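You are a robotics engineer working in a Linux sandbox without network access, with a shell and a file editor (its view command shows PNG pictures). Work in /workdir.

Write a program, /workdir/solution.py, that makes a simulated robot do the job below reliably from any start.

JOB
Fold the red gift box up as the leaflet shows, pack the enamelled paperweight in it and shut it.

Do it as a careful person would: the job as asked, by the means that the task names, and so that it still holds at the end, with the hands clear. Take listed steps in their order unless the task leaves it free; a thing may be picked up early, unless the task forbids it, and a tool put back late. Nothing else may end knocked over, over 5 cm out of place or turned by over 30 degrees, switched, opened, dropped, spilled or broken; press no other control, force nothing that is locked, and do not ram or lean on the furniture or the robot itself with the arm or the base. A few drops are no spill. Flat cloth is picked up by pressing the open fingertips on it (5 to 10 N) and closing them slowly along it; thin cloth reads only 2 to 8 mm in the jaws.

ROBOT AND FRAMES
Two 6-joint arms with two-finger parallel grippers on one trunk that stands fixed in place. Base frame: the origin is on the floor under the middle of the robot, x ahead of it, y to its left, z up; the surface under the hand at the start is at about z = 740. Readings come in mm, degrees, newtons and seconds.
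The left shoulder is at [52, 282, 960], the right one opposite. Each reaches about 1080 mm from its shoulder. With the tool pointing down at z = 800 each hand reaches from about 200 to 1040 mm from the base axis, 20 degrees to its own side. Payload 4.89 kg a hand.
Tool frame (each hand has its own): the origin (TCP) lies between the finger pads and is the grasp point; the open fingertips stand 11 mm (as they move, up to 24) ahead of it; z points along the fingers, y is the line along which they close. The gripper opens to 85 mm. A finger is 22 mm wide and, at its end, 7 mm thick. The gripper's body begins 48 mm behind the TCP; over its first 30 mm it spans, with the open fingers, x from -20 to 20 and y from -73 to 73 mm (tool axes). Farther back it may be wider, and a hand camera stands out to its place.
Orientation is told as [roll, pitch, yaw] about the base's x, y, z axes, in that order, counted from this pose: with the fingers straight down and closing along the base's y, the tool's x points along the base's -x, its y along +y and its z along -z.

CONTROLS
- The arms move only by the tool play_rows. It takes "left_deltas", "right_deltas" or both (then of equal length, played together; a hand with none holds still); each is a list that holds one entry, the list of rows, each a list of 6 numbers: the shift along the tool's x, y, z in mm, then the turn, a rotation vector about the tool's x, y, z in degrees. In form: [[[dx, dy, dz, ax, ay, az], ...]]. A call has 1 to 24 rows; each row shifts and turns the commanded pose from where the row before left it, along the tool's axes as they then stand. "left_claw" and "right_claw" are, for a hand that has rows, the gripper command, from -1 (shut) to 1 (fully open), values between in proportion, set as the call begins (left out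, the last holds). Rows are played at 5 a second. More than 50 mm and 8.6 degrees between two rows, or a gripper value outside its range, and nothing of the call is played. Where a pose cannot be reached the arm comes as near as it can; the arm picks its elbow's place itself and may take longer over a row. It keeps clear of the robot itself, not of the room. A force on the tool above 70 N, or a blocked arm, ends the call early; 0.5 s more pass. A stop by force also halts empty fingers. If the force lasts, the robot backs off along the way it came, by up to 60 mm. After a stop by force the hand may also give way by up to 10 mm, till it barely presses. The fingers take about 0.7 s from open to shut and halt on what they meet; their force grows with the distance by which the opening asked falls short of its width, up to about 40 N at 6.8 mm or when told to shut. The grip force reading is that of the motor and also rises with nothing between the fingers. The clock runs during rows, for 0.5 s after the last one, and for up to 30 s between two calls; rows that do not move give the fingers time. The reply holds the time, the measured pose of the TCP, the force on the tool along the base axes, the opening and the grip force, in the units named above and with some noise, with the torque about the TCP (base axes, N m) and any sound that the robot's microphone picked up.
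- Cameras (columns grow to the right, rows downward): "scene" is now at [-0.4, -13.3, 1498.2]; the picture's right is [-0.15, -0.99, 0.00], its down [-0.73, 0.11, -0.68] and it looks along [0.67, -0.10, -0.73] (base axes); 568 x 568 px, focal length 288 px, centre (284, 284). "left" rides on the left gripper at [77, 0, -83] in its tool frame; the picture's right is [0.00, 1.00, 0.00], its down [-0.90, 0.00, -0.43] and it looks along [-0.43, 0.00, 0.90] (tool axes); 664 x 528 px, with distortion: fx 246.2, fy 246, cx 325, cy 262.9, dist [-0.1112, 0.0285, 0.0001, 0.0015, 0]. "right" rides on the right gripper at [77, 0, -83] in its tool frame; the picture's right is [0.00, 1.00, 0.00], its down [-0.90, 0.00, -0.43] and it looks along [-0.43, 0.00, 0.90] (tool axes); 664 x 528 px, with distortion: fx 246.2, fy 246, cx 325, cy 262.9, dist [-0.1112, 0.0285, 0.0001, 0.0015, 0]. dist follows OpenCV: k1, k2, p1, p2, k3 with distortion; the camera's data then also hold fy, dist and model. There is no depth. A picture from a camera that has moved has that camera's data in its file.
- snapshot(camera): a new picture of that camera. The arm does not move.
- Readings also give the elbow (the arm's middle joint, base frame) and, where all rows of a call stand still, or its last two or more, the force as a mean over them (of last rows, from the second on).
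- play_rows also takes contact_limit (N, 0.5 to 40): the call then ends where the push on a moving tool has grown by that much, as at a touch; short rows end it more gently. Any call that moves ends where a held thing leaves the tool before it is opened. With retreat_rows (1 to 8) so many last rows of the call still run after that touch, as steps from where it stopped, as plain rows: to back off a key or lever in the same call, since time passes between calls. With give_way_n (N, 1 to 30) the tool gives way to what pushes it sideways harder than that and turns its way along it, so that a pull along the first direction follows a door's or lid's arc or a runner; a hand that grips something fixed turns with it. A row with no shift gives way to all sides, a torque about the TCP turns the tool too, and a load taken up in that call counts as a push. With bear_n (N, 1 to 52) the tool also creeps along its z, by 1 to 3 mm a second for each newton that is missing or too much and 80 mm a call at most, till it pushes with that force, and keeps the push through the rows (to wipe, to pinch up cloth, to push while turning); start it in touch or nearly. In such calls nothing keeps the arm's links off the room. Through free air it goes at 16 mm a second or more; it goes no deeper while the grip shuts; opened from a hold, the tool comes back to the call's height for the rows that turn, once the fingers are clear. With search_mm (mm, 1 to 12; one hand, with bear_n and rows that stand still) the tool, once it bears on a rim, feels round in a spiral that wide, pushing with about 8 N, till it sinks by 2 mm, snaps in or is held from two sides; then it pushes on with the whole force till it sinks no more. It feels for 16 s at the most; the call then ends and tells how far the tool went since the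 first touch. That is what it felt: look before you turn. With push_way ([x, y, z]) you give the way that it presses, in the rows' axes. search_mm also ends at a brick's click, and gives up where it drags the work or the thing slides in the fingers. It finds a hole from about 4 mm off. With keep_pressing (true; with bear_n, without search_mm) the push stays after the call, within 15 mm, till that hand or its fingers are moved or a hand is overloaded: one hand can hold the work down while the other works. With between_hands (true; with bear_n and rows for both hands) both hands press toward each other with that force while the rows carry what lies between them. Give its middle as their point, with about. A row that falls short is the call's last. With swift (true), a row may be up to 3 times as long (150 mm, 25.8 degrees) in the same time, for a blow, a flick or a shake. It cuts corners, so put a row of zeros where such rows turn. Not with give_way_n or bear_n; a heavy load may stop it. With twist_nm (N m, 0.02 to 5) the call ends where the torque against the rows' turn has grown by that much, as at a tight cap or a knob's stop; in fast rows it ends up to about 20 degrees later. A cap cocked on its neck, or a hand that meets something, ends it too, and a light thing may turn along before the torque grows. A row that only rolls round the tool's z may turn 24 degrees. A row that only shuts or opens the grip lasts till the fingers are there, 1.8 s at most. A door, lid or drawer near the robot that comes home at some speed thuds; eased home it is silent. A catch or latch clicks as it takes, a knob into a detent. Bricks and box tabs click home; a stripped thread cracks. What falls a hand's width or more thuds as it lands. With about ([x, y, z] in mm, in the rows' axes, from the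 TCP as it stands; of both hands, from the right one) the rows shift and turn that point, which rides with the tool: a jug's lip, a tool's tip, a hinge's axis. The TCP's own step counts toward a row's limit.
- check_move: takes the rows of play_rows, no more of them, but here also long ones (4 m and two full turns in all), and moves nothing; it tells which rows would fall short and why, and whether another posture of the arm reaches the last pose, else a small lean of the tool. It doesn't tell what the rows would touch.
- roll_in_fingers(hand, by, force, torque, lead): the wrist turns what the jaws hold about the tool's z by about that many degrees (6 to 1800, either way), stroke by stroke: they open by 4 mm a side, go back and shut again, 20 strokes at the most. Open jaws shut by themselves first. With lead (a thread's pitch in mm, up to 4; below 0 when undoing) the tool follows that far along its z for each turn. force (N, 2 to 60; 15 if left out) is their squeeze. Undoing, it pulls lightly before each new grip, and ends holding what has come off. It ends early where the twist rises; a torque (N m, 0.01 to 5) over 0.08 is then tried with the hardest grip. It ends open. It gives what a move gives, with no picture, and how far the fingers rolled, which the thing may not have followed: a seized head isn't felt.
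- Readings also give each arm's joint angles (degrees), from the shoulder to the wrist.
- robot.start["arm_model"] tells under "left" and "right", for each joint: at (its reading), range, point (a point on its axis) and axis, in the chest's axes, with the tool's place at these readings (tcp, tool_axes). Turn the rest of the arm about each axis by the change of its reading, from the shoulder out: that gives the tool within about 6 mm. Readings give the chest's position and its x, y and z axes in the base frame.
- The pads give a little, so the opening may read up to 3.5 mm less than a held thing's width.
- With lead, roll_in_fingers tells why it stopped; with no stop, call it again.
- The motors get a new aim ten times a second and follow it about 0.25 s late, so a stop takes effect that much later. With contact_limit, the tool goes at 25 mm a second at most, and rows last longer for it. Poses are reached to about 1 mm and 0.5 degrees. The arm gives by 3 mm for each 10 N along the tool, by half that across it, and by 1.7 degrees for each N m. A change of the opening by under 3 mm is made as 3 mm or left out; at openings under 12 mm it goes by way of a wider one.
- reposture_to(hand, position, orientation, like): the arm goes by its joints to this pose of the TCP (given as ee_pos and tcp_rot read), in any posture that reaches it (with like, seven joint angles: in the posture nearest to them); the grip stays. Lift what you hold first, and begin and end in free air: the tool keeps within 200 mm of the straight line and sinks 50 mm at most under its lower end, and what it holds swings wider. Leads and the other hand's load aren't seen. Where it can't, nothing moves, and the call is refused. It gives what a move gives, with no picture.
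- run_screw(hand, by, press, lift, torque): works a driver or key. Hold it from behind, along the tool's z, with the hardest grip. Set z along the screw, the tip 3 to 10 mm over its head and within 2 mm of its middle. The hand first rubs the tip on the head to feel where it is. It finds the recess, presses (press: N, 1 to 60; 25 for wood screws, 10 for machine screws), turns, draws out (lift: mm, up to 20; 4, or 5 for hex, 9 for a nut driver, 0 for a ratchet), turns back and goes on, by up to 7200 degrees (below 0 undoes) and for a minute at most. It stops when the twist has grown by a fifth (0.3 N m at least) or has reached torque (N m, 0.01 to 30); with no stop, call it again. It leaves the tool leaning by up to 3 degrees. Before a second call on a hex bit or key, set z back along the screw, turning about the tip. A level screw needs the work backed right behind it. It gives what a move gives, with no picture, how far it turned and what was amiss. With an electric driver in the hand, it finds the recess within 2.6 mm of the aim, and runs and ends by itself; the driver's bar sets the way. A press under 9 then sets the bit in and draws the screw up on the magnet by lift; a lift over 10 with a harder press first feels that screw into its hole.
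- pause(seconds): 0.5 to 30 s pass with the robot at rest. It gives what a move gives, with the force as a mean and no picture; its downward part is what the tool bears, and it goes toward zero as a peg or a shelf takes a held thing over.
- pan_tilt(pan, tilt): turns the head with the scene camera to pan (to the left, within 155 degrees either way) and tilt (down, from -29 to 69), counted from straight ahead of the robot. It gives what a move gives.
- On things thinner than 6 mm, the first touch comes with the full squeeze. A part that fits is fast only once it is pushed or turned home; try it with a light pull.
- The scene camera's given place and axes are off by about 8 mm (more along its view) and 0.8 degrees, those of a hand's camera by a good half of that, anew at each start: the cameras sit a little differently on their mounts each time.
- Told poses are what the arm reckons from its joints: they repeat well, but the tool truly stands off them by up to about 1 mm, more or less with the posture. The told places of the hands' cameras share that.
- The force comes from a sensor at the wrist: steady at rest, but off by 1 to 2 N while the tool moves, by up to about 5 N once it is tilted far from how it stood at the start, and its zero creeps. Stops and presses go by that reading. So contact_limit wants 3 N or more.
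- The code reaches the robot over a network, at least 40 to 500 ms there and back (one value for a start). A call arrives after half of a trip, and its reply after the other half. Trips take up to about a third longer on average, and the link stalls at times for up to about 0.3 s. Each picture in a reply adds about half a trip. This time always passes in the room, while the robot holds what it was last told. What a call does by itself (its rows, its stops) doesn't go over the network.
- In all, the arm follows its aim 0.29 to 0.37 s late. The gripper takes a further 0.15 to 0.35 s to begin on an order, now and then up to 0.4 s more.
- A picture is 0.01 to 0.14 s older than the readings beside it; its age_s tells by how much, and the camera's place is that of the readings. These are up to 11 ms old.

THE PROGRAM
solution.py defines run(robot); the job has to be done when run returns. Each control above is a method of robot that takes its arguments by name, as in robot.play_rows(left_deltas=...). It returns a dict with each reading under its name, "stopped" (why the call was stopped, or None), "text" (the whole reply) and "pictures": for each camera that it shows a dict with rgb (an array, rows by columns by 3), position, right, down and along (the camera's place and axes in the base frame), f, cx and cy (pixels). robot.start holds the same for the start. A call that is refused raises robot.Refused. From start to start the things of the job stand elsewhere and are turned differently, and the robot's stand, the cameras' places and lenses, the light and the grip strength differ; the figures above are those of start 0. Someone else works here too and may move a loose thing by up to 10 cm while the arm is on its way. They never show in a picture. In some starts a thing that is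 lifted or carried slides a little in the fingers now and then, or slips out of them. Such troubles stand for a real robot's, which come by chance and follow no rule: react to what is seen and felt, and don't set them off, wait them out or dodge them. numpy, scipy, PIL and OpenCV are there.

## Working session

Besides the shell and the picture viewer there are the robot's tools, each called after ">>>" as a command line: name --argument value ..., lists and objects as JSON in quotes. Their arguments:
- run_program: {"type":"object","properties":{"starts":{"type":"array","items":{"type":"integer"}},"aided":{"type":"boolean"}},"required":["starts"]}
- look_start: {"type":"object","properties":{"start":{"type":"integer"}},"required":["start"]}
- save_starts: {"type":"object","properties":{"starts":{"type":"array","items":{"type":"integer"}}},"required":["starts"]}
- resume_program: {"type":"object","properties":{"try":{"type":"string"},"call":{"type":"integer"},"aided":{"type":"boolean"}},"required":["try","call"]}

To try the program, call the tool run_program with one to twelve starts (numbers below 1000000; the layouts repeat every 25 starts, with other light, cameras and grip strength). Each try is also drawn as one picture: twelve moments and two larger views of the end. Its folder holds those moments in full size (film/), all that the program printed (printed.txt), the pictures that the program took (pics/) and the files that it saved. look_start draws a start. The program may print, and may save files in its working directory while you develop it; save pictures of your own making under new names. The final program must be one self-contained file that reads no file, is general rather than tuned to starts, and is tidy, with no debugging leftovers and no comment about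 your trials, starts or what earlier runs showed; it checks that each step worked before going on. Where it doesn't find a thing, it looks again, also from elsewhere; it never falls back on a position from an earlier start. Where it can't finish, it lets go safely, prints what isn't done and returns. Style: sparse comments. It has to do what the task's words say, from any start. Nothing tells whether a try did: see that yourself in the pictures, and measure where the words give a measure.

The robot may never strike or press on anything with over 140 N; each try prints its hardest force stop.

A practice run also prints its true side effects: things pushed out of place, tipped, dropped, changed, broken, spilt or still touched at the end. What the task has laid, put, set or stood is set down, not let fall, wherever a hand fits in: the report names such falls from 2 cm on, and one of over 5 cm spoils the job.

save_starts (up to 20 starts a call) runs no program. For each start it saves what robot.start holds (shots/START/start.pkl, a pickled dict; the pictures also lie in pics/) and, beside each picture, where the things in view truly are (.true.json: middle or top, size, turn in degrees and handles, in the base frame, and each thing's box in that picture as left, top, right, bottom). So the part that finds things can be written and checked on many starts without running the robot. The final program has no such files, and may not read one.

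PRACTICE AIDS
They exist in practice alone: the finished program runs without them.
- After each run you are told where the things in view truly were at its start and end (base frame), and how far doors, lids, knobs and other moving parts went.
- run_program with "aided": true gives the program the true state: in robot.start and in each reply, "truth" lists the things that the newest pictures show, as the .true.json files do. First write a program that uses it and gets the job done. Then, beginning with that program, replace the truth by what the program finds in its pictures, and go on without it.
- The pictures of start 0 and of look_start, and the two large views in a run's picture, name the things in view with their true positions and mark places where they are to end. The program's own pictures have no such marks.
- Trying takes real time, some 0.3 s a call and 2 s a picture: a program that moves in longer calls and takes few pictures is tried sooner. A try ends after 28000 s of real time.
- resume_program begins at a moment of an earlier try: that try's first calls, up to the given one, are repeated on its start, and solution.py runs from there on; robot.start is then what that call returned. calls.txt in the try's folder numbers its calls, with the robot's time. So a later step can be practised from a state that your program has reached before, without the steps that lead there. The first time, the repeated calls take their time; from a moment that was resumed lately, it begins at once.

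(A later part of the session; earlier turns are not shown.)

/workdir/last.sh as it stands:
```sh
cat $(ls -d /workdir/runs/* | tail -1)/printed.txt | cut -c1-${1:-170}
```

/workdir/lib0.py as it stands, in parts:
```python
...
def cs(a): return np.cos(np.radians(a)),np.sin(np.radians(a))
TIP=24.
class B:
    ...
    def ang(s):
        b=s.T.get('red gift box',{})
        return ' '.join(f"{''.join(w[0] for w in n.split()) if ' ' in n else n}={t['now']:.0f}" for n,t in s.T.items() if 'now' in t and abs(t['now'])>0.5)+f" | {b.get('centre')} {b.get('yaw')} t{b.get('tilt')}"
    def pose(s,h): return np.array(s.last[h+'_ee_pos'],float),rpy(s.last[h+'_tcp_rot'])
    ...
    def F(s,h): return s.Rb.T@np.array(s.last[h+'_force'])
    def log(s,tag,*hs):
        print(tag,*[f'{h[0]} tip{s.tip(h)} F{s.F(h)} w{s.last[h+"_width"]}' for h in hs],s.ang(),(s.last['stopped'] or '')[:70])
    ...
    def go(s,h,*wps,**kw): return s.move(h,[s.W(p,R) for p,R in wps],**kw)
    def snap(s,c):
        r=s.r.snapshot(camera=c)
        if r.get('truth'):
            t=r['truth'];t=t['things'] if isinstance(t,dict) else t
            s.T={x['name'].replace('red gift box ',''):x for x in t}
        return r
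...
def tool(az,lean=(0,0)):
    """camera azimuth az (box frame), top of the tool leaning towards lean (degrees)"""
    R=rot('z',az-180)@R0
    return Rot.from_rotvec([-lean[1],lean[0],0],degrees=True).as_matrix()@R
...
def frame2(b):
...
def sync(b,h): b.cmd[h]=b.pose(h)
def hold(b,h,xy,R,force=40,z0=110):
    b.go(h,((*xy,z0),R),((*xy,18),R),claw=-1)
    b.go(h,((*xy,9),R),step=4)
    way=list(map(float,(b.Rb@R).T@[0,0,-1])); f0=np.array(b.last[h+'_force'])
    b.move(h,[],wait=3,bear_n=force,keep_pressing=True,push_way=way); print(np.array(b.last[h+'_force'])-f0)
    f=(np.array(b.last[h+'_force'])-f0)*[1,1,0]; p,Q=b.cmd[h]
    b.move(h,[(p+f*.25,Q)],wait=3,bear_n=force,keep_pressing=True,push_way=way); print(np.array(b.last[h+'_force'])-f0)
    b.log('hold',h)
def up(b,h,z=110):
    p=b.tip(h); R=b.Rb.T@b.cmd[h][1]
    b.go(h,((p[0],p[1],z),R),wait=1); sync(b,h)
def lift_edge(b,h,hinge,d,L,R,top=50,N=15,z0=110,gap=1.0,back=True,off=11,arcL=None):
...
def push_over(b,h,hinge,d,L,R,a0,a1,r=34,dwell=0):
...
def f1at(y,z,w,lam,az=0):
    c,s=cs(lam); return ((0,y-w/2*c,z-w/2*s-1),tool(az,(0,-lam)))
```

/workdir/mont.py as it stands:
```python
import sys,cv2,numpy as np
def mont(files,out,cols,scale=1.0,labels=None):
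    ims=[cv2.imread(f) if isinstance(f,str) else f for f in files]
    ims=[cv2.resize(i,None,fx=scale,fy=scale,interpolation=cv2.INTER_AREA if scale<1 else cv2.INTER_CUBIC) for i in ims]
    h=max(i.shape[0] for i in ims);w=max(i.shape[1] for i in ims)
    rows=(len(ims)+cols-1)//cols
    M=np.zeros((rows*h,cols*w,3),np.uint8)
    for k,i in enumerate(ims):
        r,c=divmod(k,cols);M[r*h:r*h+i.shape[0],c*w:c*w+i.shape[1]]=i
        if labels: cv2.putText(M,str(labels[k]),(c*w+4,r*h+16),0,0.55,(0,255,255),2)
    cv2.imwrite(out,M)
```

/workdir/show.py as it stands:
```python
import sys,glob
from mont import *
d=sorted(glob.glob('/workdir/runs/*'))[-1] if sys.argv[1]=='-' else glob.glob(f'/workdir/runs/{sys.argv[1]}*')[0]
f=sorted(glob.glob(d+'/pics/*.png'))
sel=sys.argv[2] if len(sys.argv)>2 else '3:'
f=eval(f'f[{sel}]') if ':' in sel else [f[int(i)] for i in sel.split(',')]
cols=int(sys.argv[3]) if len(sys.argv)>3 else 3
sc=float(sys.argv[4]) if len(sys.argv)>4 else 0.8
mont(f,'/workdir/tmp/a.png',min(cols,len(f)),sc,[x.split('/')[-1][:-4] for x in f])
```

```bash
cd /workdir && sh last.sh 150 | head -8; python3 show.py - 0: 3 .8
```

```text
[-7.6 -0.3 33.5]
[-3.3  0.8 38. ]
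hold l tip[ 0.  28.1  7.2] F[-3.8  0.1 39.4] w0.0 lbe=94 rbe=94 ls=92 rs=81 lfe=94 rfe=93 | [499.0, 101.0, 741.0] -11.0 t0 
 table r tip[   0.3 -164.7    0. ] F[-0.5 -0.6  4.8] w0.0 lbe=94 rbe=94 ls=92 rs=81 lfe=94 rfe=93 | [499.0, 101.0, 741.0] -11.0 t0 
  [0.6 z1.1 fz-0.8]  [3.7 z1.2 fz-0.9]  [8.6 z1.1 fz1.5]  [13.7 z1.1 fz3.7]
 pre r tip[   0.3 -157.6    1.1] F[  0.7 -13.5   3.7] w0.0 lbe=94 rbe=94 ls=92 rs=81 lfe=94 rfe=93 | [499.0, 101.0, 741.0] -11.0 t0 
lifted r tip[   0.2 -150.1   29.5] F[ -0.2 -13.5   3.5] w0.0 iw=14 wt=15 lbe=94 rbe=94 fw=5 ls=92 rs=81 lfe=94 rfe=93 | [499.0, 101.0, 741.0] -11.0 t0
push r tip[   0.1 -144.7   37.8] F[ 1.3 -9.8  3.3] w0.0 iw=15 lbe=94 wt=24 rbe=94 fw=6 ls=92 rs=81 lfe=94 rfe=93 | [499.0, 101.0, 741.0] -11.0 t0 
```

```bash
cd /workdir && sed -n '62,70p' runs/020_start11/calls.txt | tr '\n' ';'; cat >> lib0.py <<'E'
def f2at(y,z,w,lam,az=0):
    c,s=cs(lam); t=tiplen(w)-TIP
    return ((0,y+w/2*c-t*s,z+w/2*s+t*c),tool(az,(0,-lam)))
def tiplen(w): return float(np.interp(w,[0,20,43,60,72,85],[24,24,23,20.3,17,11]))
E
cat > exp.py <<'E'
def run(robot):
    b=B(robot); b.snap('scene'); frame2(b); h='right'
    R=tool(-90)
    lift_edge(b,h,(0,-92.5),(0,-1),55,R,top=35,N=13,back=False)
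    for y,z in [(-128,29),(-115,29),(-104,31),(-90,33),(-80,27),(-73,17),(-73,12)]:
        b.go(h,((0,y-11,z),R),step=8); b.log('push',h)
    b.go(h,((0,-90,35),R),((0,-125,50),R)); b.log('rel',h)
    w=72
    b.go(h,f2at(-120,60,w,30),claw=w/42.5-1); b.go(h,f2at(-115,12,w,30),wait=1); sync(b,h); b.snap('right')
    b.go(h,f2at(-112,5.5,w,30),step=4); b.log('down',h)
    for y in (-107,-105,-103,-101): b.go(h,f2at(y,5.5,w,30),step=4); b.log('hook',h)
    for a,r in [(15,44.5),(30,43),(45,40),(60,38),(75,36),(90,35)]:
        c,s=cs(a); b.go(h,f2at(-56.5-r*c-1.35*s,1.35+r*s-1.35*c+max(0,4-a/6),w,30),step=4); b.log(f'raise{a}',h)
    b.snap('right')
E
cat lib0.py exp.py > solution.py
```

```text
62 169.9 s play_rows;63 170.1 s snapshot;64 174.3 s play_rows;65 176.7 s play_rows;66 178.2 s play_rows;67 179.9 s play_rows;68 180.2 s snapshot;69 184.4 s play_rows;70 186.6 s play_rows;
```

>>> resume_program --try "020_start11" --call 67 --aided true

```text
start 11: the program ran to its end; ended at 228 s after 32 calls; force stops 0; side effects: gift is still touched; picture: runs/021_start11/film.png
truly, at the start (base frame, mm): red gift box middle [495.0, 101.0, 741.0], turned -11.0 degrees; enamelled paperweight middle [499.0, -238.0, 751.0], turned 11.0 degrees; red gift box inside top [496.0, 102.0, 743.0], turned -11.0 degrees; red gift box right back ear middle [621.0, 156.0, 741.0], turned to 0.0 degrees (shut 90.0, open 0.0); red gift box back wall middle [510.0, 178.0, 741.0], turned to -0.0 degrees (shut 90.0, open 0.0); red gift box right lid wing middle [625.0, 233.0, 741.0], turned to 0.0 degrees (shut 90.0, open 0.0); red gift box right side middle [607.0, 80.0, 741.0], turned to 0.0 degrees (shut 90.0, open 0.0); red gift box lid middle [523.0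, 249.0, 741.0], turned to -0.0 degrees (shut 90.0, open 0.0); red gift box lid flap middle [536.0, 317.0, 741.0], turned to 0.0 degrees (shut 90.0, open 0.0); red gift box right front ear middle [592.0, 1.0, 741.0], turned to -0.0 degrees (shut 90.0, open 0.0); red gift box front wall middle [481.0, 24.0, 741.0], turned to -0.0 degrees (shut 90.0, open 0.0); red gift box left back ear middle [399.0, 198.0, 741.0], turned to 0.0 degrees (shut 90.0, open 0.0); red gift box left lid wing middle [423.0, 271.0, 741.0], turned to 0.0 degrees (shut 90.0, open 0.0); red gift box wall top middle [476.0, -1.0, 741.0], turned to -0.0 degrees (shut 90.0, open 0.0); red gift box left side middle [384.0, 122.0, 741.0], turned to 0.0 degrees (shut 90.0, open 0.0); red gift box inner wall middle [472.0, -25.0, 741.0], turned to -0.0 degrees (shut 90.0, open 0.0)
truly, at the end (base frame, mm): red gift box middle [500.0, 101.0, 741.0], turned -11.0 degrees; enamelled paperweight middle [499.0, -238.0, 751.0], turned 11.0 degrees; red gift box inside top [500.0, 103.0, 743.0], turned -11.0 degrees; red gift box back wall middle [514.0, 178.0, 741.0], turned to 0.3 degrees (shut 90.0, open 0.0); red gift box left back ear middle [444.0, 164.0, 762.0], turned to 94.0 degrees (shut 90.0, open 0.0); red gift box right back ear middle [579.0, 139.0, 766.0], turned to 93.9 degrees (shut 90.0, open 0.0); red gift box front wall middle [485.0, 25.0, 742.0], turned to 0.6 degrees (shut 90.0, open 0.0); red gift box left front ear middle [427.0, 63.0, 762.0], turned to 94.0 degrees (shut 90.0, open 0.0); red gift box right front ear middle [557.0, 38.0, 767.0], turned to 92.7 degrees (shut 90.0, open 0.0); red gift box inner wall middle [480.0, -4.0, 764.0], turned to 78.9 degrees (shut 90.0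, open 0.0); red gift box wall top middle [480.0, 0.0, 743.0], turned to 7.4 degrees (shut 90.0, open 0.0); red gift box left side middle [410.0, 118.0, 763.0], turned to 91.9 degrees (shut 90.0, open 0.0); red gift box right side middle [593.0, 84.0, 763.0], turned to 80.8 degrees (shut 90.0, open 0.0); red gift box lid middle [528.0, 250.0, 742.0], turned to 0.0 degrees (shut 90.0, open 0.0); red gift box left lid wing middle [428.0, 272.0, 742.0], turned to -0.0 degrees (shut 90.0, open 0.0); red gift box right lid wing middle [629.0, 233.0, 742.0], turned to -0.0 degrees (shut 90.0, open 0.0)
truly, parts that move: red gift box right back ear turns from 90 (shut) to 0 (open) degrees: 0 at the start, 0 to 94 on the way, 93.9 at the end; red gift box back wall turns from 90 (shut) to 0 (open) degrees: -0 at the start, -0 to 0.3 on the way, 0.3 at the end; red gift box right lid wing turns from 90 (shut) to 0 (open) degrees: 0 at the start, 0 to 0 on the way, -0 at the end; red gift box right side turns from 90 (shut) to 0 (open) degrees: 0 at the start, 0 to 80.8 on the way, 80.8 at the end; red gift box lid turns from 90 (shut) to 0 (open) degrees: -0 at the start, -0 to 0.1 on the way, 0 at the end; red gift box lid flap turns from 90 (shut) to 0 (open) degrees: 0 at the start, 0 to 0 on the way, -0 at the end; red gift box right front ear turns from 90 (shut) to 0 (open) degrees: -0 at the start, -0 to 92.7 on the way, 92.7 at the end; red gift box front wall turns from 90 (shut) to 0 (open) degrees: -0 at the start, -0.4 to 7.9 on the way, 0.6 at the end
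0 lbe=94 wt=4 rbe=94 ls=92 rs=81 rfe=93 lfe=94 | [500.0, 102.0, 741.0] -11.0 t0 
push r tip[   0.8 -113.6   42.1] F[-3.2 -2.2 25. ] w0.0 iw=92 wt=3 lbe=94 rbe=94 ls=92 rfe=93 lfe=94 rs=81 | [500.0, 102.0, 741.0] -11.0 t0 
push r tip[  1.  -98.7  39.3] F[-1.7  3.2 14.1] w0.0 iw=110 wt=6 lbe=94 rbe=94 rfe=93 lfe=94 ls=92 rs=81 | [500.0, 102.0, 741.0] -11.0 t0 
push r tip[  0.6 -91.8  27.3] F[ 0.7 -1.5  2.5] w0.0 iw=123 wt=15 lbe=94 rbe=94 lfe=94 rfe=93 ls=92 rs=81 | [500.0, 102.0, 741.0] -11.0 t0 
push r tip[  0.4 -84.3  16.8] F[ 0.1 -2.7  1.9] w0.0 iw=144 wt=15 lbe=94 rbe=94 lfe=94 rfe=93 ls=92 rs=81 | [500.0, 102.0, 741.0] -11.0 t0 
push r tip[  0.2 -83.4  12.3] F[0.2 0.7 2.9] w0.0 iw=152 wt=15 lbe=94 rbe=94 lfe=94 rfe=93 ls=92 rs=81 | [500.0, 102.0, 741.0] -11.0 t0 
rel r tip[   0.2 -124.7   49.5] F[ 0.3  0.8 -0.8] w0.0 iw=79 lbe=94 rbe=94 wt=8 ls=92 rs=81 lfe=94 rfe=93 | [500.0, 102.0, 741.0] -11.0 t0 
down r tip[  0.9 -77.4  17.7] F[-2.7 -0.7 -0.6] w72.5 iw=79 wt=8 lbe=94 rbe=94 lfe=94 rfe=93 ls=92 rs=81 | [500.0, 101.0, 741.0] -11.0 t0 
hook r tip[ -0. -72.  17.] F[-2.6 -0.9 -0.6] w72.5 iw=79 wt=8 lbe=94 rbe=94 lfe=94 rfe=93 ls=92 rs=81 | [500.0, 101.0, 741.0] -11.0 t0 
hook r tip[  0.7 -70.3  17.7] F[-2.6 -1.5 -0.2] w72.8 iw=79 wt=8 lbe=94 rbe=94 lfe=94 rfe=93 ls=92 rs=81 | [500.0, 101.0, 741.0] -11.0 t0 
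hook r tip[  0.6 -69.5  16.9] F[-1.6 -4.5  0.7] w73.1 iw=79 wt=8 lbe=94 rbe=94 lfe=94 rfe=93 ls=92 rs=81 | [500.0, 101.0, 741.0] -11.0 t0 
hook r tip[  0.7 -68.1  17.5] F[-1.6 -6.9 -0.3] w73.6 iw=88 wt=8 lbe=94 rbe=94 lfe=94 rfe=93 ls=92 rs=81 | [500.0, 101.0, 741.0] -11.0 t0 
raise15 r tip[  0.6 -67.   24.4] F[-1.4 -6.  -1.5] w73.6 iw=90 fw=8 wt=9 lbe=94 rbe=94 lfe=94 rfe=93 ls=92 rs=81 | [500.0, 101.0, 741.0] -11.0 t0 
raise30 r tip[  0.3 -60.3  33.5] F[-2.4 -3.9 -0.7] w73.1 iw=104 fw=6 wt=11 lbe=94 rbe=94 lfe=94 rfe=93 ls=92 rs=81 | [500.0, 102.0, 741.0] -11.0 t0 
raise45 r tip[  0.4 -51.6  41.2] F[-2.6 -2.6 -0.9] w72.8 iw=113 fw=4 lbe=94 wt=11 rbe=94 lfe=94 rfe=93 ls=92 rs=81 | [500.0, 102.0, 741.0] -11.0 t0 
raise60 r tip[  0.6 -42.8  45.9] F[-1.6 -2.1 -0.1] w72.8 iw=119 fw=3 lbe=94 rbe=94 wt=11 lfe=94 rfe=93 ls=92 rs=81 | [500.0, 101.0, 741.0] -11.0 t0 
raise75 r tip[  0.7 -31.9  47.3] F[-3.3 -1.7  0.7] w72.8 lbe=94 iw=118 rbe=94 fw=1 lfe=94 rfe=93 wt=10 ls=92 rs=81 | [500.0, 101.0, 741.0] -11.0 t0 
raise90 r tip[  0.4 -22.4  47.6] F[-2.4 -0.3 -0.3] w72.5 lbe=94 rbe=94 fw=1 lfe=94 rfe=93 iw=79 wt=7 ls=92 rs=81 | [500.0, 101.0, 741.0] -11.0 t0
```

```bash
cd /workdir && sed -i 's/^cat \(.*\) | cut/cat \1 | sed -E "s# (lbe|rbe|ls|rs|lfe|rfe)=[0-9]+##g" | cut/' last.sh; sh last.sh 120 | head -9;  python3 show.py - -2: 2 .9
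```

```text
 table r tip[   0.8 -164.8    0. ] F[ 0.5 -3.   5.8] w0.0 | [499.0, 101.0, 741.0] -11.0 t0 
  [0.9 z0.8 fz-1.0]  [3.9 z1.0 fz-1.2]  [8.2 z0.9 fz-0.8]  [13.2 z0.9 fz1.1]
 pre r tip[   0.9 -157.9    0.9] F[  1.4 -12.9   1.1] w0.0 | [499.0, 101.0, 741.0] -11.0 t0 
lifted r tip[   0.8 -149.6   30. ] F[ -0.1 -13.4   3.3] w0.0 iw=14 wt=15 fw=5 | [499.0, 101.0, 741.0] -11.0 t0 
push r tip[   0.9 -145.7   31.7] F[  0.1 -19.3  11.2] w0.0 iw=22 wt=22 | [499.0, 101.0, 741.0] -11.0 t0 
push r tip[   0.8 -128.4   40. ] F[ -5.4 -13.4  29.4] w0.0 iw=70 wt=4 | [500.0, 102.0, 741.0] -11.0 t0 
push r tip[   0.8 -113.6   42.1] F[-3.2 -2.2 25. ] w0.0 iw=92 wt=3 | [500.0, 102.0, 741.0] -11.0 t0 
push r tip[  1.  -98.7  39.3] F[-1.7  3.2 14.1] w0.0 iw=110 wt=6 | [500.0, 102.0, 741.0] -11.0 t0 
push r tip[  0.6 -91.8  27.3] F[ 0.7 -1.5  2.5] w0.0 iw=123 wt=15 | [500.0, 102.0, 741.0] -11.0 t0 
```

View /workdir/tmp/a.png

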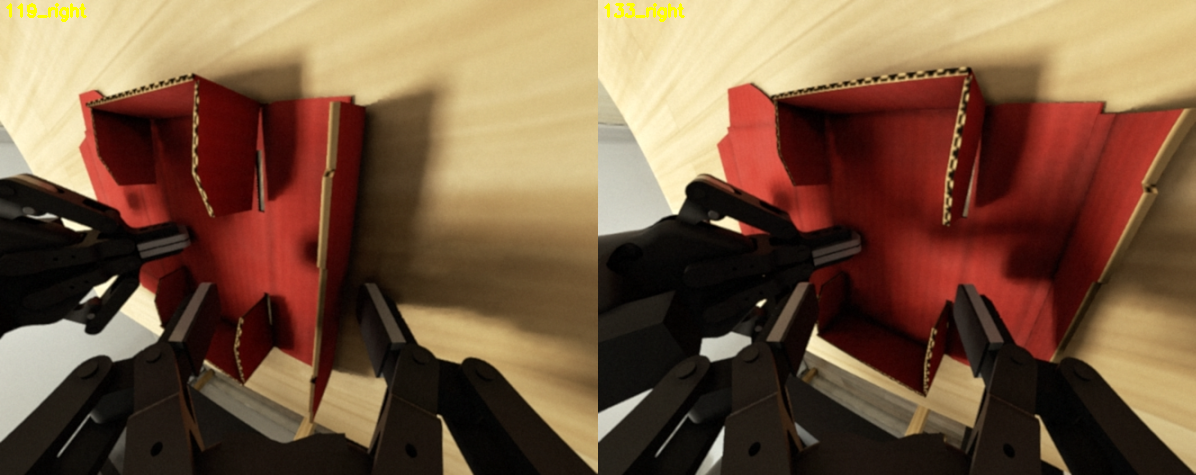

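```bash
cd /workdir && cat > exp.py <<'E'
def run(robot):
    b=B(robot); b.snap('scene'); frame2(b); h='right'
    R=tool(-90)
    lift_edge(b,h,(0,-92.5),(0,-1),55,R,top=46,N=13)
    for a in (10,14,20,30,45,60,72):
        c,s=cs(a); b.go(h,((0,-56.5-84*c-11,max(84*s-13,3)),R),step=6); b.log(f'arc{a}',h)
    for y,z in [(-62,71),(-45,72),(-33,69),(-25,60),(-22,49)]:
        b.go(h,((0,y-11,z),R),step=8); b.log('push',h)
    b.go(h,((0,-45,75),R),((0,-80,76),R),((0,-125,70),R),step=20); b.log('rel',h)
    w=42
    b.go(h,f1at(-125,66,w,25),claw=w/42.5-1,wait=1); sync(b,h); b.snap('right')
    for y,z in [(-95,66),(-75,70),(-52,72),(-36,66),(-22,51),(-17,40),(-17,28)]:
        b.go(h,f1at(y,z,w,25),step=8); b.log(f'roll{y},{z}',h)
    b.snap('right')
E
cat lib0.py exp.py > solution.py; sed -i 's/^    def log(s,tag,\*hs):/    HIDE=()\n    def log(s,tag,*hs):/' lib0.py; python3 - <<'E'
s=open('/workdir/lib0.py').read()
s=s.replace("if 'now' in t and abs(t['now'])>0.5)","if 'now' in t and abs(t['now'])>0.5 and not any(k in n for k in s.HIDE))")
s=s.replace("for n,t in s.T.items() if 'now'","for n,t in sorted(s.T.items()) if 'now'")
s=s.replace("""f" | {b.get('centre')} {b.get('yaw')} t{b.get('tilt')}\"""","""f" | {np.array(b.get('centre',[0]),int)} {b.get('yaw',0):.0f} t{b.get('tilt')}\"""")
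open('/workdir/lib0.py','w').write(s)
E
sed -i "s/b=B(robot);/b=B(robot); b.HIDE=('back ear',);/" exp.py; cat lib0.py exp.py > solution.py; echo 'cat $(ls -d /workdir/runs/* | tail -1)/printed.txt | cut -c1-${1:-170}' > last.sh
```

```text
(no output)
```

>>> resume_program --try "020_start11" --call 67 --aided true

```text
start 11: the program ran to its end; ended at 233 s after 33 calls; force stops 0; side effects: gift is still touched; gift inner is still touched; picture: runs/022_start11/film.png
truly, at the start (base frame, mm): red gift box middle [495.0, 101.0, 741.0], turned -11.0 degrees; enamelled paperweight middle [499.0, -238.0, 751.0], turned 11.0 degrees; red gift box inside top [496.0, 102.0, 743.0], turned -11.0 degrees; red gift box right back ear middle [621.0, 156.0, 741.0], turned to 0.0 degrees (shut 90.0, open 0.0); red gift box back wall middle [510.0, 178.0, 741.0], turned to -0.0 degrees (shut 90.0, open 0.0); red gift box right lid wing middle [625.0, 233.0, 741.0], turned to 0.0 degrees (shut 90.0, open 0.0); red gift box right side middle [607.0, 80.0, 741.0], turned to 0.0 degrees (shut 90.0, open 0.0); red gift box lid middle [523.0, 249.0, 741.0], turned to -0.0 degrees (shut 90.0, open 0.0); red gift box lid flap middle [536.0, 317.0, 741.0], turned to 0.0 degrees (shut 90.0, open 0.0); red gift box right front ear middle [592.0, 1.0, 741.0], turned to -0.0 degrees (shut 90.0, open 0.0); red gift box front wall middle [481.0, 24.0, 741.0], turned to -0.0 degrees (shut 90.0, open 0.0); red gift box left back ear middle [399.0, 198.0, 741.0], turned to 0.0 degrees (shut 90.0, open 0.0); red gift box left lid wing middle [423.0, 271.0, 741.0], turned to 0.0 degrees (shut 90.0, open 0.0); red gift box wall top middle [476.0, -1.0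, 741.0], turned to -0.0 degrees (shut 90.0, open 0.0); red gift box left side middle [384.0, 122.0, 741.0], turned to 0.0 degrees (shut 90.0, open 0.0); red gift box inner wall middle [472.0, -25.0, 741.0], turned to -0.0 degrees (shut 90.0, open 0.0)
truly, at the end (base frame, mm): red gift box middle [500.0, 102.0, 741.0], turned -11.0 degrees; enamelled paperweight middle [499.0, -238.0, 751.0], turned 11.0 degrees; red gift box inside top [500.0, 103.0, 743.0], turned -11.0 degrees; red gift box wall top middle [490.0, 50.0, 784.0], turned to 98.5 degrees (shut 90.0, open 0.0); red gift box inner wall middle [494.0, 73.0, 775.0], turned to 13.8 degrees (shut 90.0, open 0.0); red gift box front wall middle [489.0, 46.0, 763.0], turned to 90.8 degrees (shut 90.0, open 0.0); red gift box back wall middle [515.0, 179.0, 741.0], turned to 0.3 degrees (shut 90.0, open 0.0); red gift box left front ear middle [428.0, 63.0, 762.0], turned to 94.0 degrees (shut 90.0, open 0.0); red gift box right front ear middle [553.0, 39.0, 763.0], turned to 93.9 degrees (shut 90.0, open 0.0); red gift box left back ear middle [444.0, 165.0, 762.0], turned to 94.0 degrees (shut 90.0, open 0.0); red gift box right back ear middle [575.0, 140.0, 762.0], turned to 93.9 degrees (shut 90.0, open 0.0); red gift box left side middle [411.0, 119.0, 763.0], turned to 91.7 degrees (shut 90.0, open 0.0); red gift box right side middle [589.0, 85.0, 763.0], turned to 90.7 degrees (shut 90.0, open 0.0); red gift box lid middle [528.0, 250.0, 742.0], turned to 0.0 degrees (shut 90.0, open 0.0); red gift box left lid wing middle [428.0, 272.0, 742.0], turned to -0.0 degrees (shut 90.0, open 0.0); red gift box right lid wing middle [629.0, 233.0, 742.0], turned to -0.0 degrees (shut 90.0, open 0.0)
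truly, parts that move: red gift box right back ear turns from 90 (shut) to 0 (open) degrees: 0 at the start, 0 to 93.9 on the way, 93.9 at the end; red gift box back wall turns from 90 (shut) to 0 (open) degrees: -0 at the start, -0 to 0.3 on the way, 0.3 at the end; red gift box right lid wing turns from 90 (shut) to 0 (open) degrees: 0 at the start, 0 to 0 on the way, -0 at the end; red gift box right side turns from 90 (shut) to 0 (open) degrees: 0 at the start, 0 to 90.7 on the way, 90.7 at the end; red gift box lid turns from 90 (shut) to 0 (open) degrees: -0 at the start, -0 to 0.1 on the way, 0 at the end; red gift box lid flap turns from 90 (shut) to 0 (open) degrees: 0 at the start, 0 to 0 on the way, 0 at the end; red gift box right front ear turns from 90 (shut) to 0 (open) degrees: -0 at the start, -0 to 96.4 on the way, 93.9 at the end; red gift box front wall turns from 90 (shut) to 0 (open) degrees: -0 at the start, -0.1 to 90.8 on the way, 90.8 at the end
 [499 101 741] -11 t0 
arc10 r tip[   1.1 -156.5    2.7] F[  0.6 -18.1   1.7] w0.0 iw=-1 lfe=94 ls=92 rfe=93 rs=81 wt=11 | [499 101 741] -11 t0 
arc14 r tip[   1.  -155.1    7. ] F[  0.6 -16.8   2.4] w0.0 iw=1 lfe=94 ls=92 rfe=93 rs=81 wt=15 | [500 102 741] -11 t0 
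arc20 r tip[   1.2 -151.8   15.5] F[ -0.3 -16.7   3.9] w0.0 iw=6 lfe=94 ls=92 rfe=93 rs=81 wt=22 | [500 102 741] -11 t0 
arc30 r tip[   0.8 -142.8   29.4] F[ 0.6 -9.1  2.6] w0.0 fw=1 iw=12 lfe=94 ls=92 rfe=93 rs=81 wt=34 | [500 102 741] -11 t0 
arc45 r tip[   0.9 -128.1   45.9] F[ 0.1 -3.8 -0.5] w0.0 fw=10 iw=13 lfe=94 ls=92 rfe=93 rs=81 wt=46 | [500 102 741] -11 t0 
arc60 r tip[   0.9 -111.2   58.7] F[ 1.5 -3.3 -0.3] w0.0 fw=22 iw=13 lfe=94 ls=92 rfe=93 rs=81 wt=52 | [500 102 741] -11 t0 
arc72 r tip[  1.  -94.6  66.7] F[ 0.5 -3.4  0.4] w0.0 fw=35 iw=12 lfe=94 ls=92 rfe=93 rs=81 wt=56 | [500 102 741] -11 t0 
push r tip[  0.8 -73.9  70.6] F[ 1.3 -2.2  1.6] w0.0 fw=50 iw=11 lfe=94 ls=92 rfe=93 rs=81 wt=61 | [500 102 741] -11 t0 
push r tip[  0.7 -56.9  71.8] F[ 1.2 -1.5  0.8] w0.0 fw=65 iw=9 lfe=94 ls=92 rfe=93 rs=81 wt=60 | [500 102 741] -11 t0 
push r tip[  0.5 -44.4  69. ] F[ 1.  -0.8  2.4] w0.0 fw=76 iw=9 lfe=94 ls=92 rfe=93 rs=81 wt=60 | [500 102 741] -11 t0 
push r tip[  0.3 -35.8  61.3] F[-0.4 -1.2  2.3] w0.0 fw=80 iw=9 lfe=94 ls=92 rfe=93 rs=81 wt=69 | [500 102 741] -11 t0 
push r tip[  0.2 -32.5  49.9] F[-0.2  0.4  2.9] w0.0 fw=80 iw=11 lfe=94 ls=92 rfe=96 rs=86 wt=84 | [500 102 741] -11 t0 
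rel r tip[   0.7 -125.2   69.4] F[ 0.2  0.5 -0.2] w0.0 fw=42 iw=2 lfe=94 ls=92 rfe=93 rs=86 wt=41 | [500 102 741] -11 t0 
roll-95,66 r tip[  -0.1 -114.8   55.6] F[-1.1 -1.3 -0.1] w42.3 fw=45 iw=2 lfe=94 ls=92 rfe=93 rs=86 wt=42 | [500 102 741] -11 t0 
roll-75,70 r tip[ -0.1 -94.2  59.6] F[-1.5 -1.2 -0.4] w42.3 fw=57 iw=2 lfe=94 ls=92 rfe=93 rs=86 wt=47 | [500 102 741] -11 t0 
roll-52,72 r tip[ -0.2 -71.5  62.1] F[-1.2 -1.9 -0.2] w42.3 fw=71 iw=2 lfe=94 ls=92 rfe=93 rs=86 wt=52 | [500 102 741] -11 t0 
roll-36,66 r tip[ -0.5 -55.9  56.3] F[-1.2 -1.7  0.5] w42.3 fw=80 iw=4 lfe=94 ls=92 rfe=93 rs=86 wt=59 | [500 102 741] -11 t0 
roll-22,51 r tip[  0.2 -41.9  42.2] F[-2.1 -0.6  2.3] w42.8 fw=88 iw=6 lfe=94 ls=92 rfe=94 rs=86 wt=74 | [500 102 741] -11 t0 
roll-17,40 r tip[  0.2 -37.1  31.2] F[-1.9 -1.5  3.7] w42.8 fw=91 iw=9 lfe=94 ls=92 rfe=96 rs=89 wt=87 | [500 102 741] -11 t0 
roll-17,28 r tip[  0.1 -36.5  20.4] F[-1.9 -0.3  5.4] w42.8 fw=91 iw=14 lfe=94 ls=92 rfe=94 rs=91 wt=98 | [500 102 741] -11 t0
```

```bash
cd /workdir && tail -2 runs/022_start11/calls.txt; cat > exp.py <<'E'
def run(robot):
    b=B(robot); b.HIDE=('back ear',); b.snap('scene'); frame2(b); h='right'
    for w,lam,z in [(38,10,12),(32,0,12),(25,0,12),(18,0,12),(13,0,12),(7,0,12)]:
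        b.go(h,f2at(-58-max(0,9.5-w)/2*-1,z,w,lam),step=5,claw=w/42.5-1,wait=2); b.log(f'close{w}',h)
    b.snap('right')
    b.go(h,f2at(-68,12,30,0),claw=30/42.5-1,wait=3); b.log('open',h)
    b.go(h,f2at(-68,90,30,0),wait=3); b.log('up',h)
    b.snap('right')
E
cat lib0.py exp.py > solution.py
```

```text
99 232.8 s play_rows
100 233.1 s snapshot
```

>>> resume_program --try "022_start11" --call 99 --aided true

```text
start 11: the program ran to its end; ended at 251 s after 11 calls; force stops 0; side effects: gift is still touched; picture: runs/023_start11/film.png
truly, at the start (base frame, mm): red gift box middle [495.0, 101.0, 741.0], turned -11.0 degrees; enamelled paperweight middle [499.0, -238.0, 751.0], turned 11.0 degrees; red gift box inside top [496.0, 102.0, 743.0], turned -11.0 degrees; red gift box right back ear middle [621.0, 156.0, 741.0], turned to 0.0 degrees (shut 90.0, open 0.0); red gift box back wall middle [510.0, 178.0, 741.0], turned to -0.0 degrees (shut 90.0, open 0.0); red gift box right lid wing middle [625.0, 233.0, 741.0], turned to 0.0 degrees (shut 90.0, open 0.0); red gift box right side middle [607.0, 80.0, 741.0], turned to 0.0 degrees (shut 90.0, open 0.0); red gift box lid middle [523.0, 249.0, 741.0], turned to -0.0 degrees (shut 90.0, open 0.0); red gift box lid flap middle [536.0, 317.0, 741.0], turned to 0.0 degrees (shut 90.0, open 0.0); red gift box right front ear middle [592.0, 1.0, 741.0], turned to -0.0 degrees (shut 90.0, open 0.0); red gift box front wall middle [481.0, 24.0, 741.0], turned to -0.0 degrees (shut 90.0, open 0.0); red gift box left back ear middle [399.0, 198.0, 741.0], turned to 0.0 degrees (shut 90.0, open 0.0); red gift box left lid wing middle [423.0, 271.0, 741.0], turned to 0.0 degrees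 (shut 90.0, open 0.0); red gift box wall top middle [476.0, -1.0, 741.0], turned to -0.0 degrees (shut 90.0, open 0.0); red gift box left side middle [384.0, 122.0, 741.0], turned to 0.0 degrees (shut 90.0, open 0.0); red gift box inner wall middle [472.0, -25.0, 741.0], turned to -0.0 degrees (shut 90.0, open 0.0)
truly, at the end (base frame, mm): red gift box middle [500.0, 101.0, 741.0], turned -11.0 degrees; enamelled paperweight middle [499.0, -238.0, 751.0], turned 11.0 degrees; red gift box inside top [500.0, 103.0, 743.0], turned -11.0 degrees; red gift box back wall middle [515.0, 178.0, 741.0], turned to 0.3 degrees (shut 90.0, open 0.0); red gift box wall top middle [490.0, 49.0, 785.0], turned to 77.4 degrees (shut 90.0, open 0.0); red gift box left back ear middle [444.0, 165.0, 762.0], turned to 94.0 degrees (shut 90.0, open 0.0); red gift box right back ear middle [576.0, 139.0, 763.0], turned to 93.9 degrees (shut 90.0, open 0.0); red gift box inner wall middle [491.0, 53.0, 765.0], turned to 101.5 degrees (shut 90.0, open 0.0); red gift box front wall middle [489.0, 46.0, 763.0], turned to 89.5 degrees (shut 90.0, open 0.0); red gift box left side middle [411.0, 119.0, 763.0], turned to 91.7 degrees (shut 90.0, open 0.0); red gift box right side middle [590.0, 84.0, 763.0], turned to 88.4 degrees (shut 90.0, open 0.0); red gift box right front ear middle [554.0, 37.0, 764.0], turned to 89.5 degrees (shut 90.0, open 0.0); red gift box left front ear middle [427.0, 61.0, 762.0], turned to 89.6 degrees (shut 90.0, open 0.0); red gift box lid middle [528.0, 250.0, 742.0], turned to 0.0 degrees (shut 90.0, open 0.0); red gift box left lid wing middle [428.0, 272.0, 742.0], turned to -0.0 degrees (shut 90.0, open 0.0); red gift box right lid wing middle [630.0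, 233.0, 742.0], turned to -0.0 degrees (shut 90.0, open 0.0)
truly, parts that move: red gift box right back ear turns from 90 (shut) to 0 (open) degrees: 0 at the start, 0 to 93.9 on the way, 93.9 at the end; red gift box back wall turns from 90 (shut) to 0 (open) degrees: -0 at the start, -0 to 0.3 on the way, 0.3 at the end; red gift box right lid wing turns from 90 (shut) to 0 (open) degrees: 0 at the start, 0 to 0 on the way, -0 at the end; red gift box right side turns from 90 (shut) to 0 (open) degrees: 0 at the start, 0 to 90.8 on the way, 88.4 at the end; red gift box lid turns from 90 (shut) to 0 (open) degrees: -0 at the start, -0 to 0.1 on the way, 0 at the end; red gift box lid flap turns from 90 (shut) to 0 (open) degrees: 0 at the start, 0 to 0 on the way, 0 at the end; red gift box right front ear turns from 90 (shut) to 0 (open) degrees: -0 at the start, -0 to 96.4 on the way, 89.5 at the end; red gift box front wall turns from 90 (shut) to 0 (open) degrees: -0 at the start, -0.1 to 90.8 on the way, 89.5 at the end
close38 r tip[ -0.1 -38.4  14. ] F[-0.4  0.3  4.1] w38.4 fw=91 iw=32 lfe=94 ls=92 rfe=93 rs=91 wt=99 | [500 102 741] -11 t0 
close32 r tip[ -0.1 -41.7  10.5] F[2.3 0.3 3.9] w31.9 fw=91 iw=46 lfe=93 ls=92 rfe=92 rs=91 wt=99 | [500 102 741] -11 t0 
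close25 r tip[ -0.1 -45.8  10.6] F[-0.2  0.9  2.9] w24.4 fw=90 iw=58 lfe=92 ls=92 rfe=91 rs=91 wt=98 | [500 102 741] -11 t0 
close18 r tip[ -0.2 -47.4  11. ] F[1.6 5.4 1. ] w22.1 fw=88 iw=66 lfe=90 ls=92 rfe=90 rs=90 wt=93 | [500 102 741] -11 t0 
close13 r tip[  0.  -50.2  11.9] F[1.5 2.4 3.6] w16.5 fw=89 iw=92 lfe=90 ls=92 rfe=90 rs=88 wt=77 | [500 102 741] -11 t0 
close7 r tip[  0.1 -53.4  12.5] F[0.3 0.5 6.7] w9.2 fw=90 iw=110 lfe=90 ls=92 rfe=90 rs=88 wt=70 | [500 101 741] -11 t0 
open r tip[  0.1 -53.    9.5] F[ 0.5  0.3 -0.4] w30.5 fw=90 iw=102 lfe=90 ls=92 rfe=90 rs=88 wt=77 | [500 101 741] -11 t0 
up r tip[  0.2 -52.9  87.7] F[ 0.6  0.4 -1. ] w30.5 fw=90 iw=102 lfe=90 ls=92 rfe=90 rs=88 wt=77 | [500 101 741] -11 t0
```

```bash
cd /workdir && tail -2 runs/023_start11/calls.txt; cat > exp.py <<'E'
def run(robot):
    b=B(robot); b.HIDE=('back ear',); b.snap('scene'); frame2(b); h='right'
    R=tool(0)
    b.go(h,((0,-52,60),R),claw=-1,wait=2); sync(b,h)
    for z in (48,46,44,42,40,38):
        b.go(h,((0,-52,z),R),step=4,wait=2); b.log(f'press{z}',h)
    print([k for k in b.last]); 
    b.go(h,((0,-52,80),R),wait=2); b.log('up',h)
    up(b,'left',130); b.go('left',((-50,200,200),tool(90)))
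    b.go(h,((0,-30,100),tool(90,(0,25))),claw=1); b.snap('right'); b.go(h,((0,-130,100),tool(-90,(0,-25)))); b.snap('right')
E
cat lib0.py exp.py > solution.py
```

```text
109 250.7 s play_rows
110 250.9 s snapshot
```

>>> resume_program --try "023_start11" --call 109 --aided true

```text
start 11: the program ran to its end; ended at 276 s after 15 calls; force stops 0; side effects: none; picture: runs/024_start11/film.png
truly, at the start (base frame, mm): red gift box middle [495.0, 101.0, 741.0], turned -11.0 degrees; enamelled paperweight middle [499.0, -238.0, 751.0], turned 11.0 degrees; red gift box inside top [496.0, 102.0, 743.0], turned -11.0 degrees; red gift box right back ear middle [621.0, 156.0, 741.0], turned to 0.0 degrees (shut 90.0, open 0.0); red gift box back wall middle [510.0, 178.0, 741.0], turned to -0.0 degrees (shut 90.0, open 0.0); red gift box right lid wing middle [625.0, 233.0, 741.0], turned to 0.0 degrees (shut 90.0, open 0.0); red gift box right side middle [607.0, 80.0, 741.0], turned to 0.0 degrees (shut 90.0, open 0.0); red gift box lid middle [523.0, 249.0, 741.0], turned to -0.0 degrees (shut 90.0, open 0.0); red gift box lid flap middle [536.0, 317.0, 741.0], turned to 0.0 degrees (shut 90.0, open 0.0); red gift box right front ear middle [592.0, 1.0, 741.0], turned to -0.0 degrees (shut 90.0, open 0.0); red gift box front wall middle [481.0, 24.0, 741.0], turned to -0.0 degrees (shut 90.0, open 0.0); red gift box left back ear middle [399.0, 198.0, 741.0], turned to 0.0 degrees (shut 90.0, open 0.0); red gift box left lid wing middle [423.0, 271.0, 741.0], turned to 0.0 degrees (shut 90.0, open 0.0); red gift box wall top middle [476.0, -1.0, 741.0], turned to -0.0 degrees (shut 90.0, open 0.0); red gift box left side middle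 [384.0, 122.0, 741.0], turned to 0.0 degrees (shut 90.0, open 0.0); red gift box inner wall middle [472.0, -25.0, 741.0], turned to -0.0 degrees (shut 90.0, open 0.0)
truly, at the end (base frame, mm): red gift box middle [499.0, 102.0, 742.0], turned -11.0 degrees; enamelled paperweight middle [499.0, -238.0, 751.0], turned 11.0 degrees; red gift box inside top [500.0, 104.0, 743.0], turned -11.0 degrees; red gift box left front ear middle [427.0, 61.0, 762.0], turned to 89.6 degrees (shut 90.0, open 0.0); red gift box wall top middle [489.0, 49.0, 785.0], turned to 85.8 degrees (shut 90.0, open 0.0); red gift box front wall middle [489.0, 46.0, 763.0], turned to 89.3 degrees (shut 90.0, open 0.0); red gift box inner wall middle [490.0, 53.0, 764.0], turned to 93.2 degrees (shut 90.0, open 0.0); red gift box left side middle [410.0, 119.0, 763.0], turned to 91.7 degrees (shut 90.0, open 0.0); red gift box right front ear middle [553.0, 37.0, 764.0], turned to 89.5 degrees (shut 90.0, open 0.0); red gift box left back ear middle [444.0, 165.0, 762.0], turned to 94.0 degrees (shut 90.0, open 0.0); red gift box right side middle [590.0, 85.0, 763.0], turned to 88.9 degrees (shut 90.0, open 0.0); red gift box lid flap middle [541.0, 318.0, 741.0], turned to -0.0 degrees (shut 90.0, open 0.0); red gift box back wall middle [514.0, 179.0, 742.0], turned to 0.0 degrees (shut 90.0, open 0.0); red gift box lid middle [528.0, 250.0, 742.0], turned to -0.0 degrees (shut 90.0, open 0.0); red gift box left lid wing middle [428.0, 272.0, 742.0], turned to -0.0 degrees (shut 90.0, open 0.0); red gift box right back ear middle [576.0, 140.0, 763.0], turned to 93.9 degrees (shut 90.0, open 0.0)
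truly, parts that move: red gift box right back ear turns from 90 (shut) to 0 (open) degrees: 0 at the start, 0 to 93.9 on the way, 93.9 at the end; red gift box back wall turns from 90 (shut) to 0 (open) degrees: -0 at the start, -0 to 0.3 on the way, 0 at the end; red gift box right lid wing turns from 90 (shut) to 0 (open) degrees: 0 at the start, 0 to 0 on the way, -0 at the end; red gift box right side turns from 90 (shut) to 0 (open) degrees: 0 at the start, 0 to 90.8 on the way, 88.9 at the end; red gift box lid turns from 90 (shut) to 0 (open) degrees: -0 at the start, -0 to -0 on the way, -0 at the end; red gift box lid flap turns from 90 (shut) to 0 (open) degrees: 0 at the start, 0 to 0 on the way, -0 at the end; red gift box right front ear turns from 90 (shut) to 0 (open) degrees: -0 at the start, -0 to 94.1 on the way, 89.5 at the end; red gift box front wall turns from 90 (shut) to 0 (open) degrees: -0 at the start, -0 to 90.8 on the way, 89.3 at the end
press48 r tip[  0.2 -51.   47.5] F[ 0.4  0.3 -0.4] w0.0 fw=90 iw=101 lfe=90 ls=92 rfe=90 rs=88 wt=78 | [500 101 741] -11 t0 
TEXT ['heard: click, click']
press46 r tip[  0.4 -51.   47. ] F[0.5 0.4 2.3] w0.0 fw=89 iw=98 lfe=90 ls=92 rfe=90 rs=89 wt=81 | [500 101 741] -11 t0 
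press44 r tip[  0.4 -51.   46.8] F[-0.5 -0.7  7.4] w0.0 fw=89 iw=98 lfe=90 ls=92 rfe=90 rs=89 wt=81 | [500 101 741] -11 t0 
press42 r tip[  0.4 -50.5  46.6] F[-1.5 -0.4 11.6] w0.0 fw=90 iw=98 lfe=90 ls=92 rfe=90 rs=89 wt=81 | [500 101 741] -11 t0 
press40 r tip[  0.5 -50.6  46.5] F[-1.5  0.5 14.2] w0.0 fw=90 iw=97 lfe=90 ls=92 rfe=90 rs=89 wt=82 | [500 101 741] -11 t0 
press38 r tip[  0.6 -50.5  46.2] F[-2.3 -0.1 18.4] w0.0 fw=90 iw=94 lfe=90 ls=92 rfe=90 rs=89 wt=85 | [500 101 741] -11 t0 
['stopped', 'text', 'clock', 'left_ee_pos', 'left_tcp_rot', 'left_force', 'left_mean force', 'left_still pressing with', 'left_ft_torque', 'left_width', 'left_gripper_force', 'left_joint angles', 'left_elbow', 'right_ee_pos', 'right_tcp_rot', 'right_force', 'right_mean force', 'right_ft_torque', 'right_width', 'right_gripper_force', 'right_joint angles', 'right_elbow', "right joints allow a turn about the tool's z of", 'chest position', 'chest axes', 'head pan, tilt', 'truth', 'pictures']
up r tip[  0.6 -51.2  79.5] F[ 0.6  0.3 -0.5] w0.0 fw=89 iw=93 lfe=90 ls=92 rfe=90 rs=89 wt=86 | [500 101 741] -11 t0 
TEXT ['right hand out of reach, approached as far as the arm can: row 7 (row 7: joint 6 at its end (1 is at the shoulder); short by 2.0 mm and 7.0 degrees)']
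```

```bash
cd /workdir && python3 show.py - -2: 2 1
```

```text
(no output)
```

View /workdir/tmp/a.png

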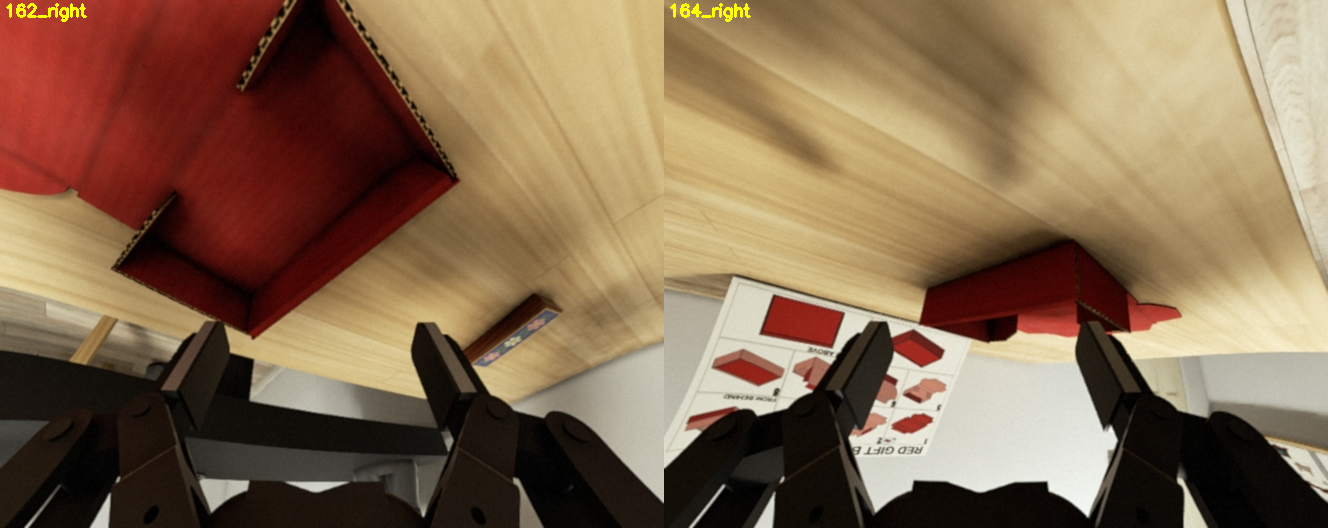

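```bash
cd /workdir && sed -n '116,121p' runs/024_start11/calls.txt; cat > exp.py <<'E'
def run(robot):
    b=B(robot); b.HIDE=('ear','side','top','inner','front'); b.snap('scene'); frame2(b)
    up(b,'left',130); b.go('left',((0,330,150),tool(90)))
    up(b,'right',130)
    hold(b,'right',(-25,160),tool(-130,(-18,-18))); b.snap('scene'); frame2(b)
    R=tool(20)
    b.go('left',((140,230,130),R))
    R=tool(0)
    lift_edge(b,'left',(87,164),(1,0),35.5,R)
    push_over(b,'left',(87,164),(1,0),35.5,R,20,160,r=28,dwell=3)
    up(b,'left',130); b.go('left',((0,300,130),tool(90)))
    up(b,'right',110)
    hold(b,'right',(0,140),tool(-90,(0,-28))); b.snap('scene'); frame2(b)
    R=tool(90)
    lift_edge(b,'left',(0,203),(0,1),35.5,R,N=22)
    push_over(b,'left',(0,203),(0,1),35.5,R,20,168,r=28,dwell=5)
    up(b,'left',130); b.go('left',((-150,230,130),tool(180)))
    up(b,'right',110)
    hold(b,'right',(25,160),tool(-50,(18,-18))); b.snap('scene'); frame2(b)
    R=tool(180)
    lift_edge(b,'left',(-87,164),(-1,0),35.5,R)
    push_over(b,'left',(-87,164),(-1,0),35.5,R,20,160,r=28,dwell=3)
    up(b,'left',130); b.snap('left'); b.log('end')
E
cat lib0.py exp.py > solution.py
```

```text
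116 260.7 s play_rows
117 262.2 s play_rows
118 263.8 s play_rows
119 265.5 s play_rows
120 267.4 s play_rows
121 269.7 s play_rows
```

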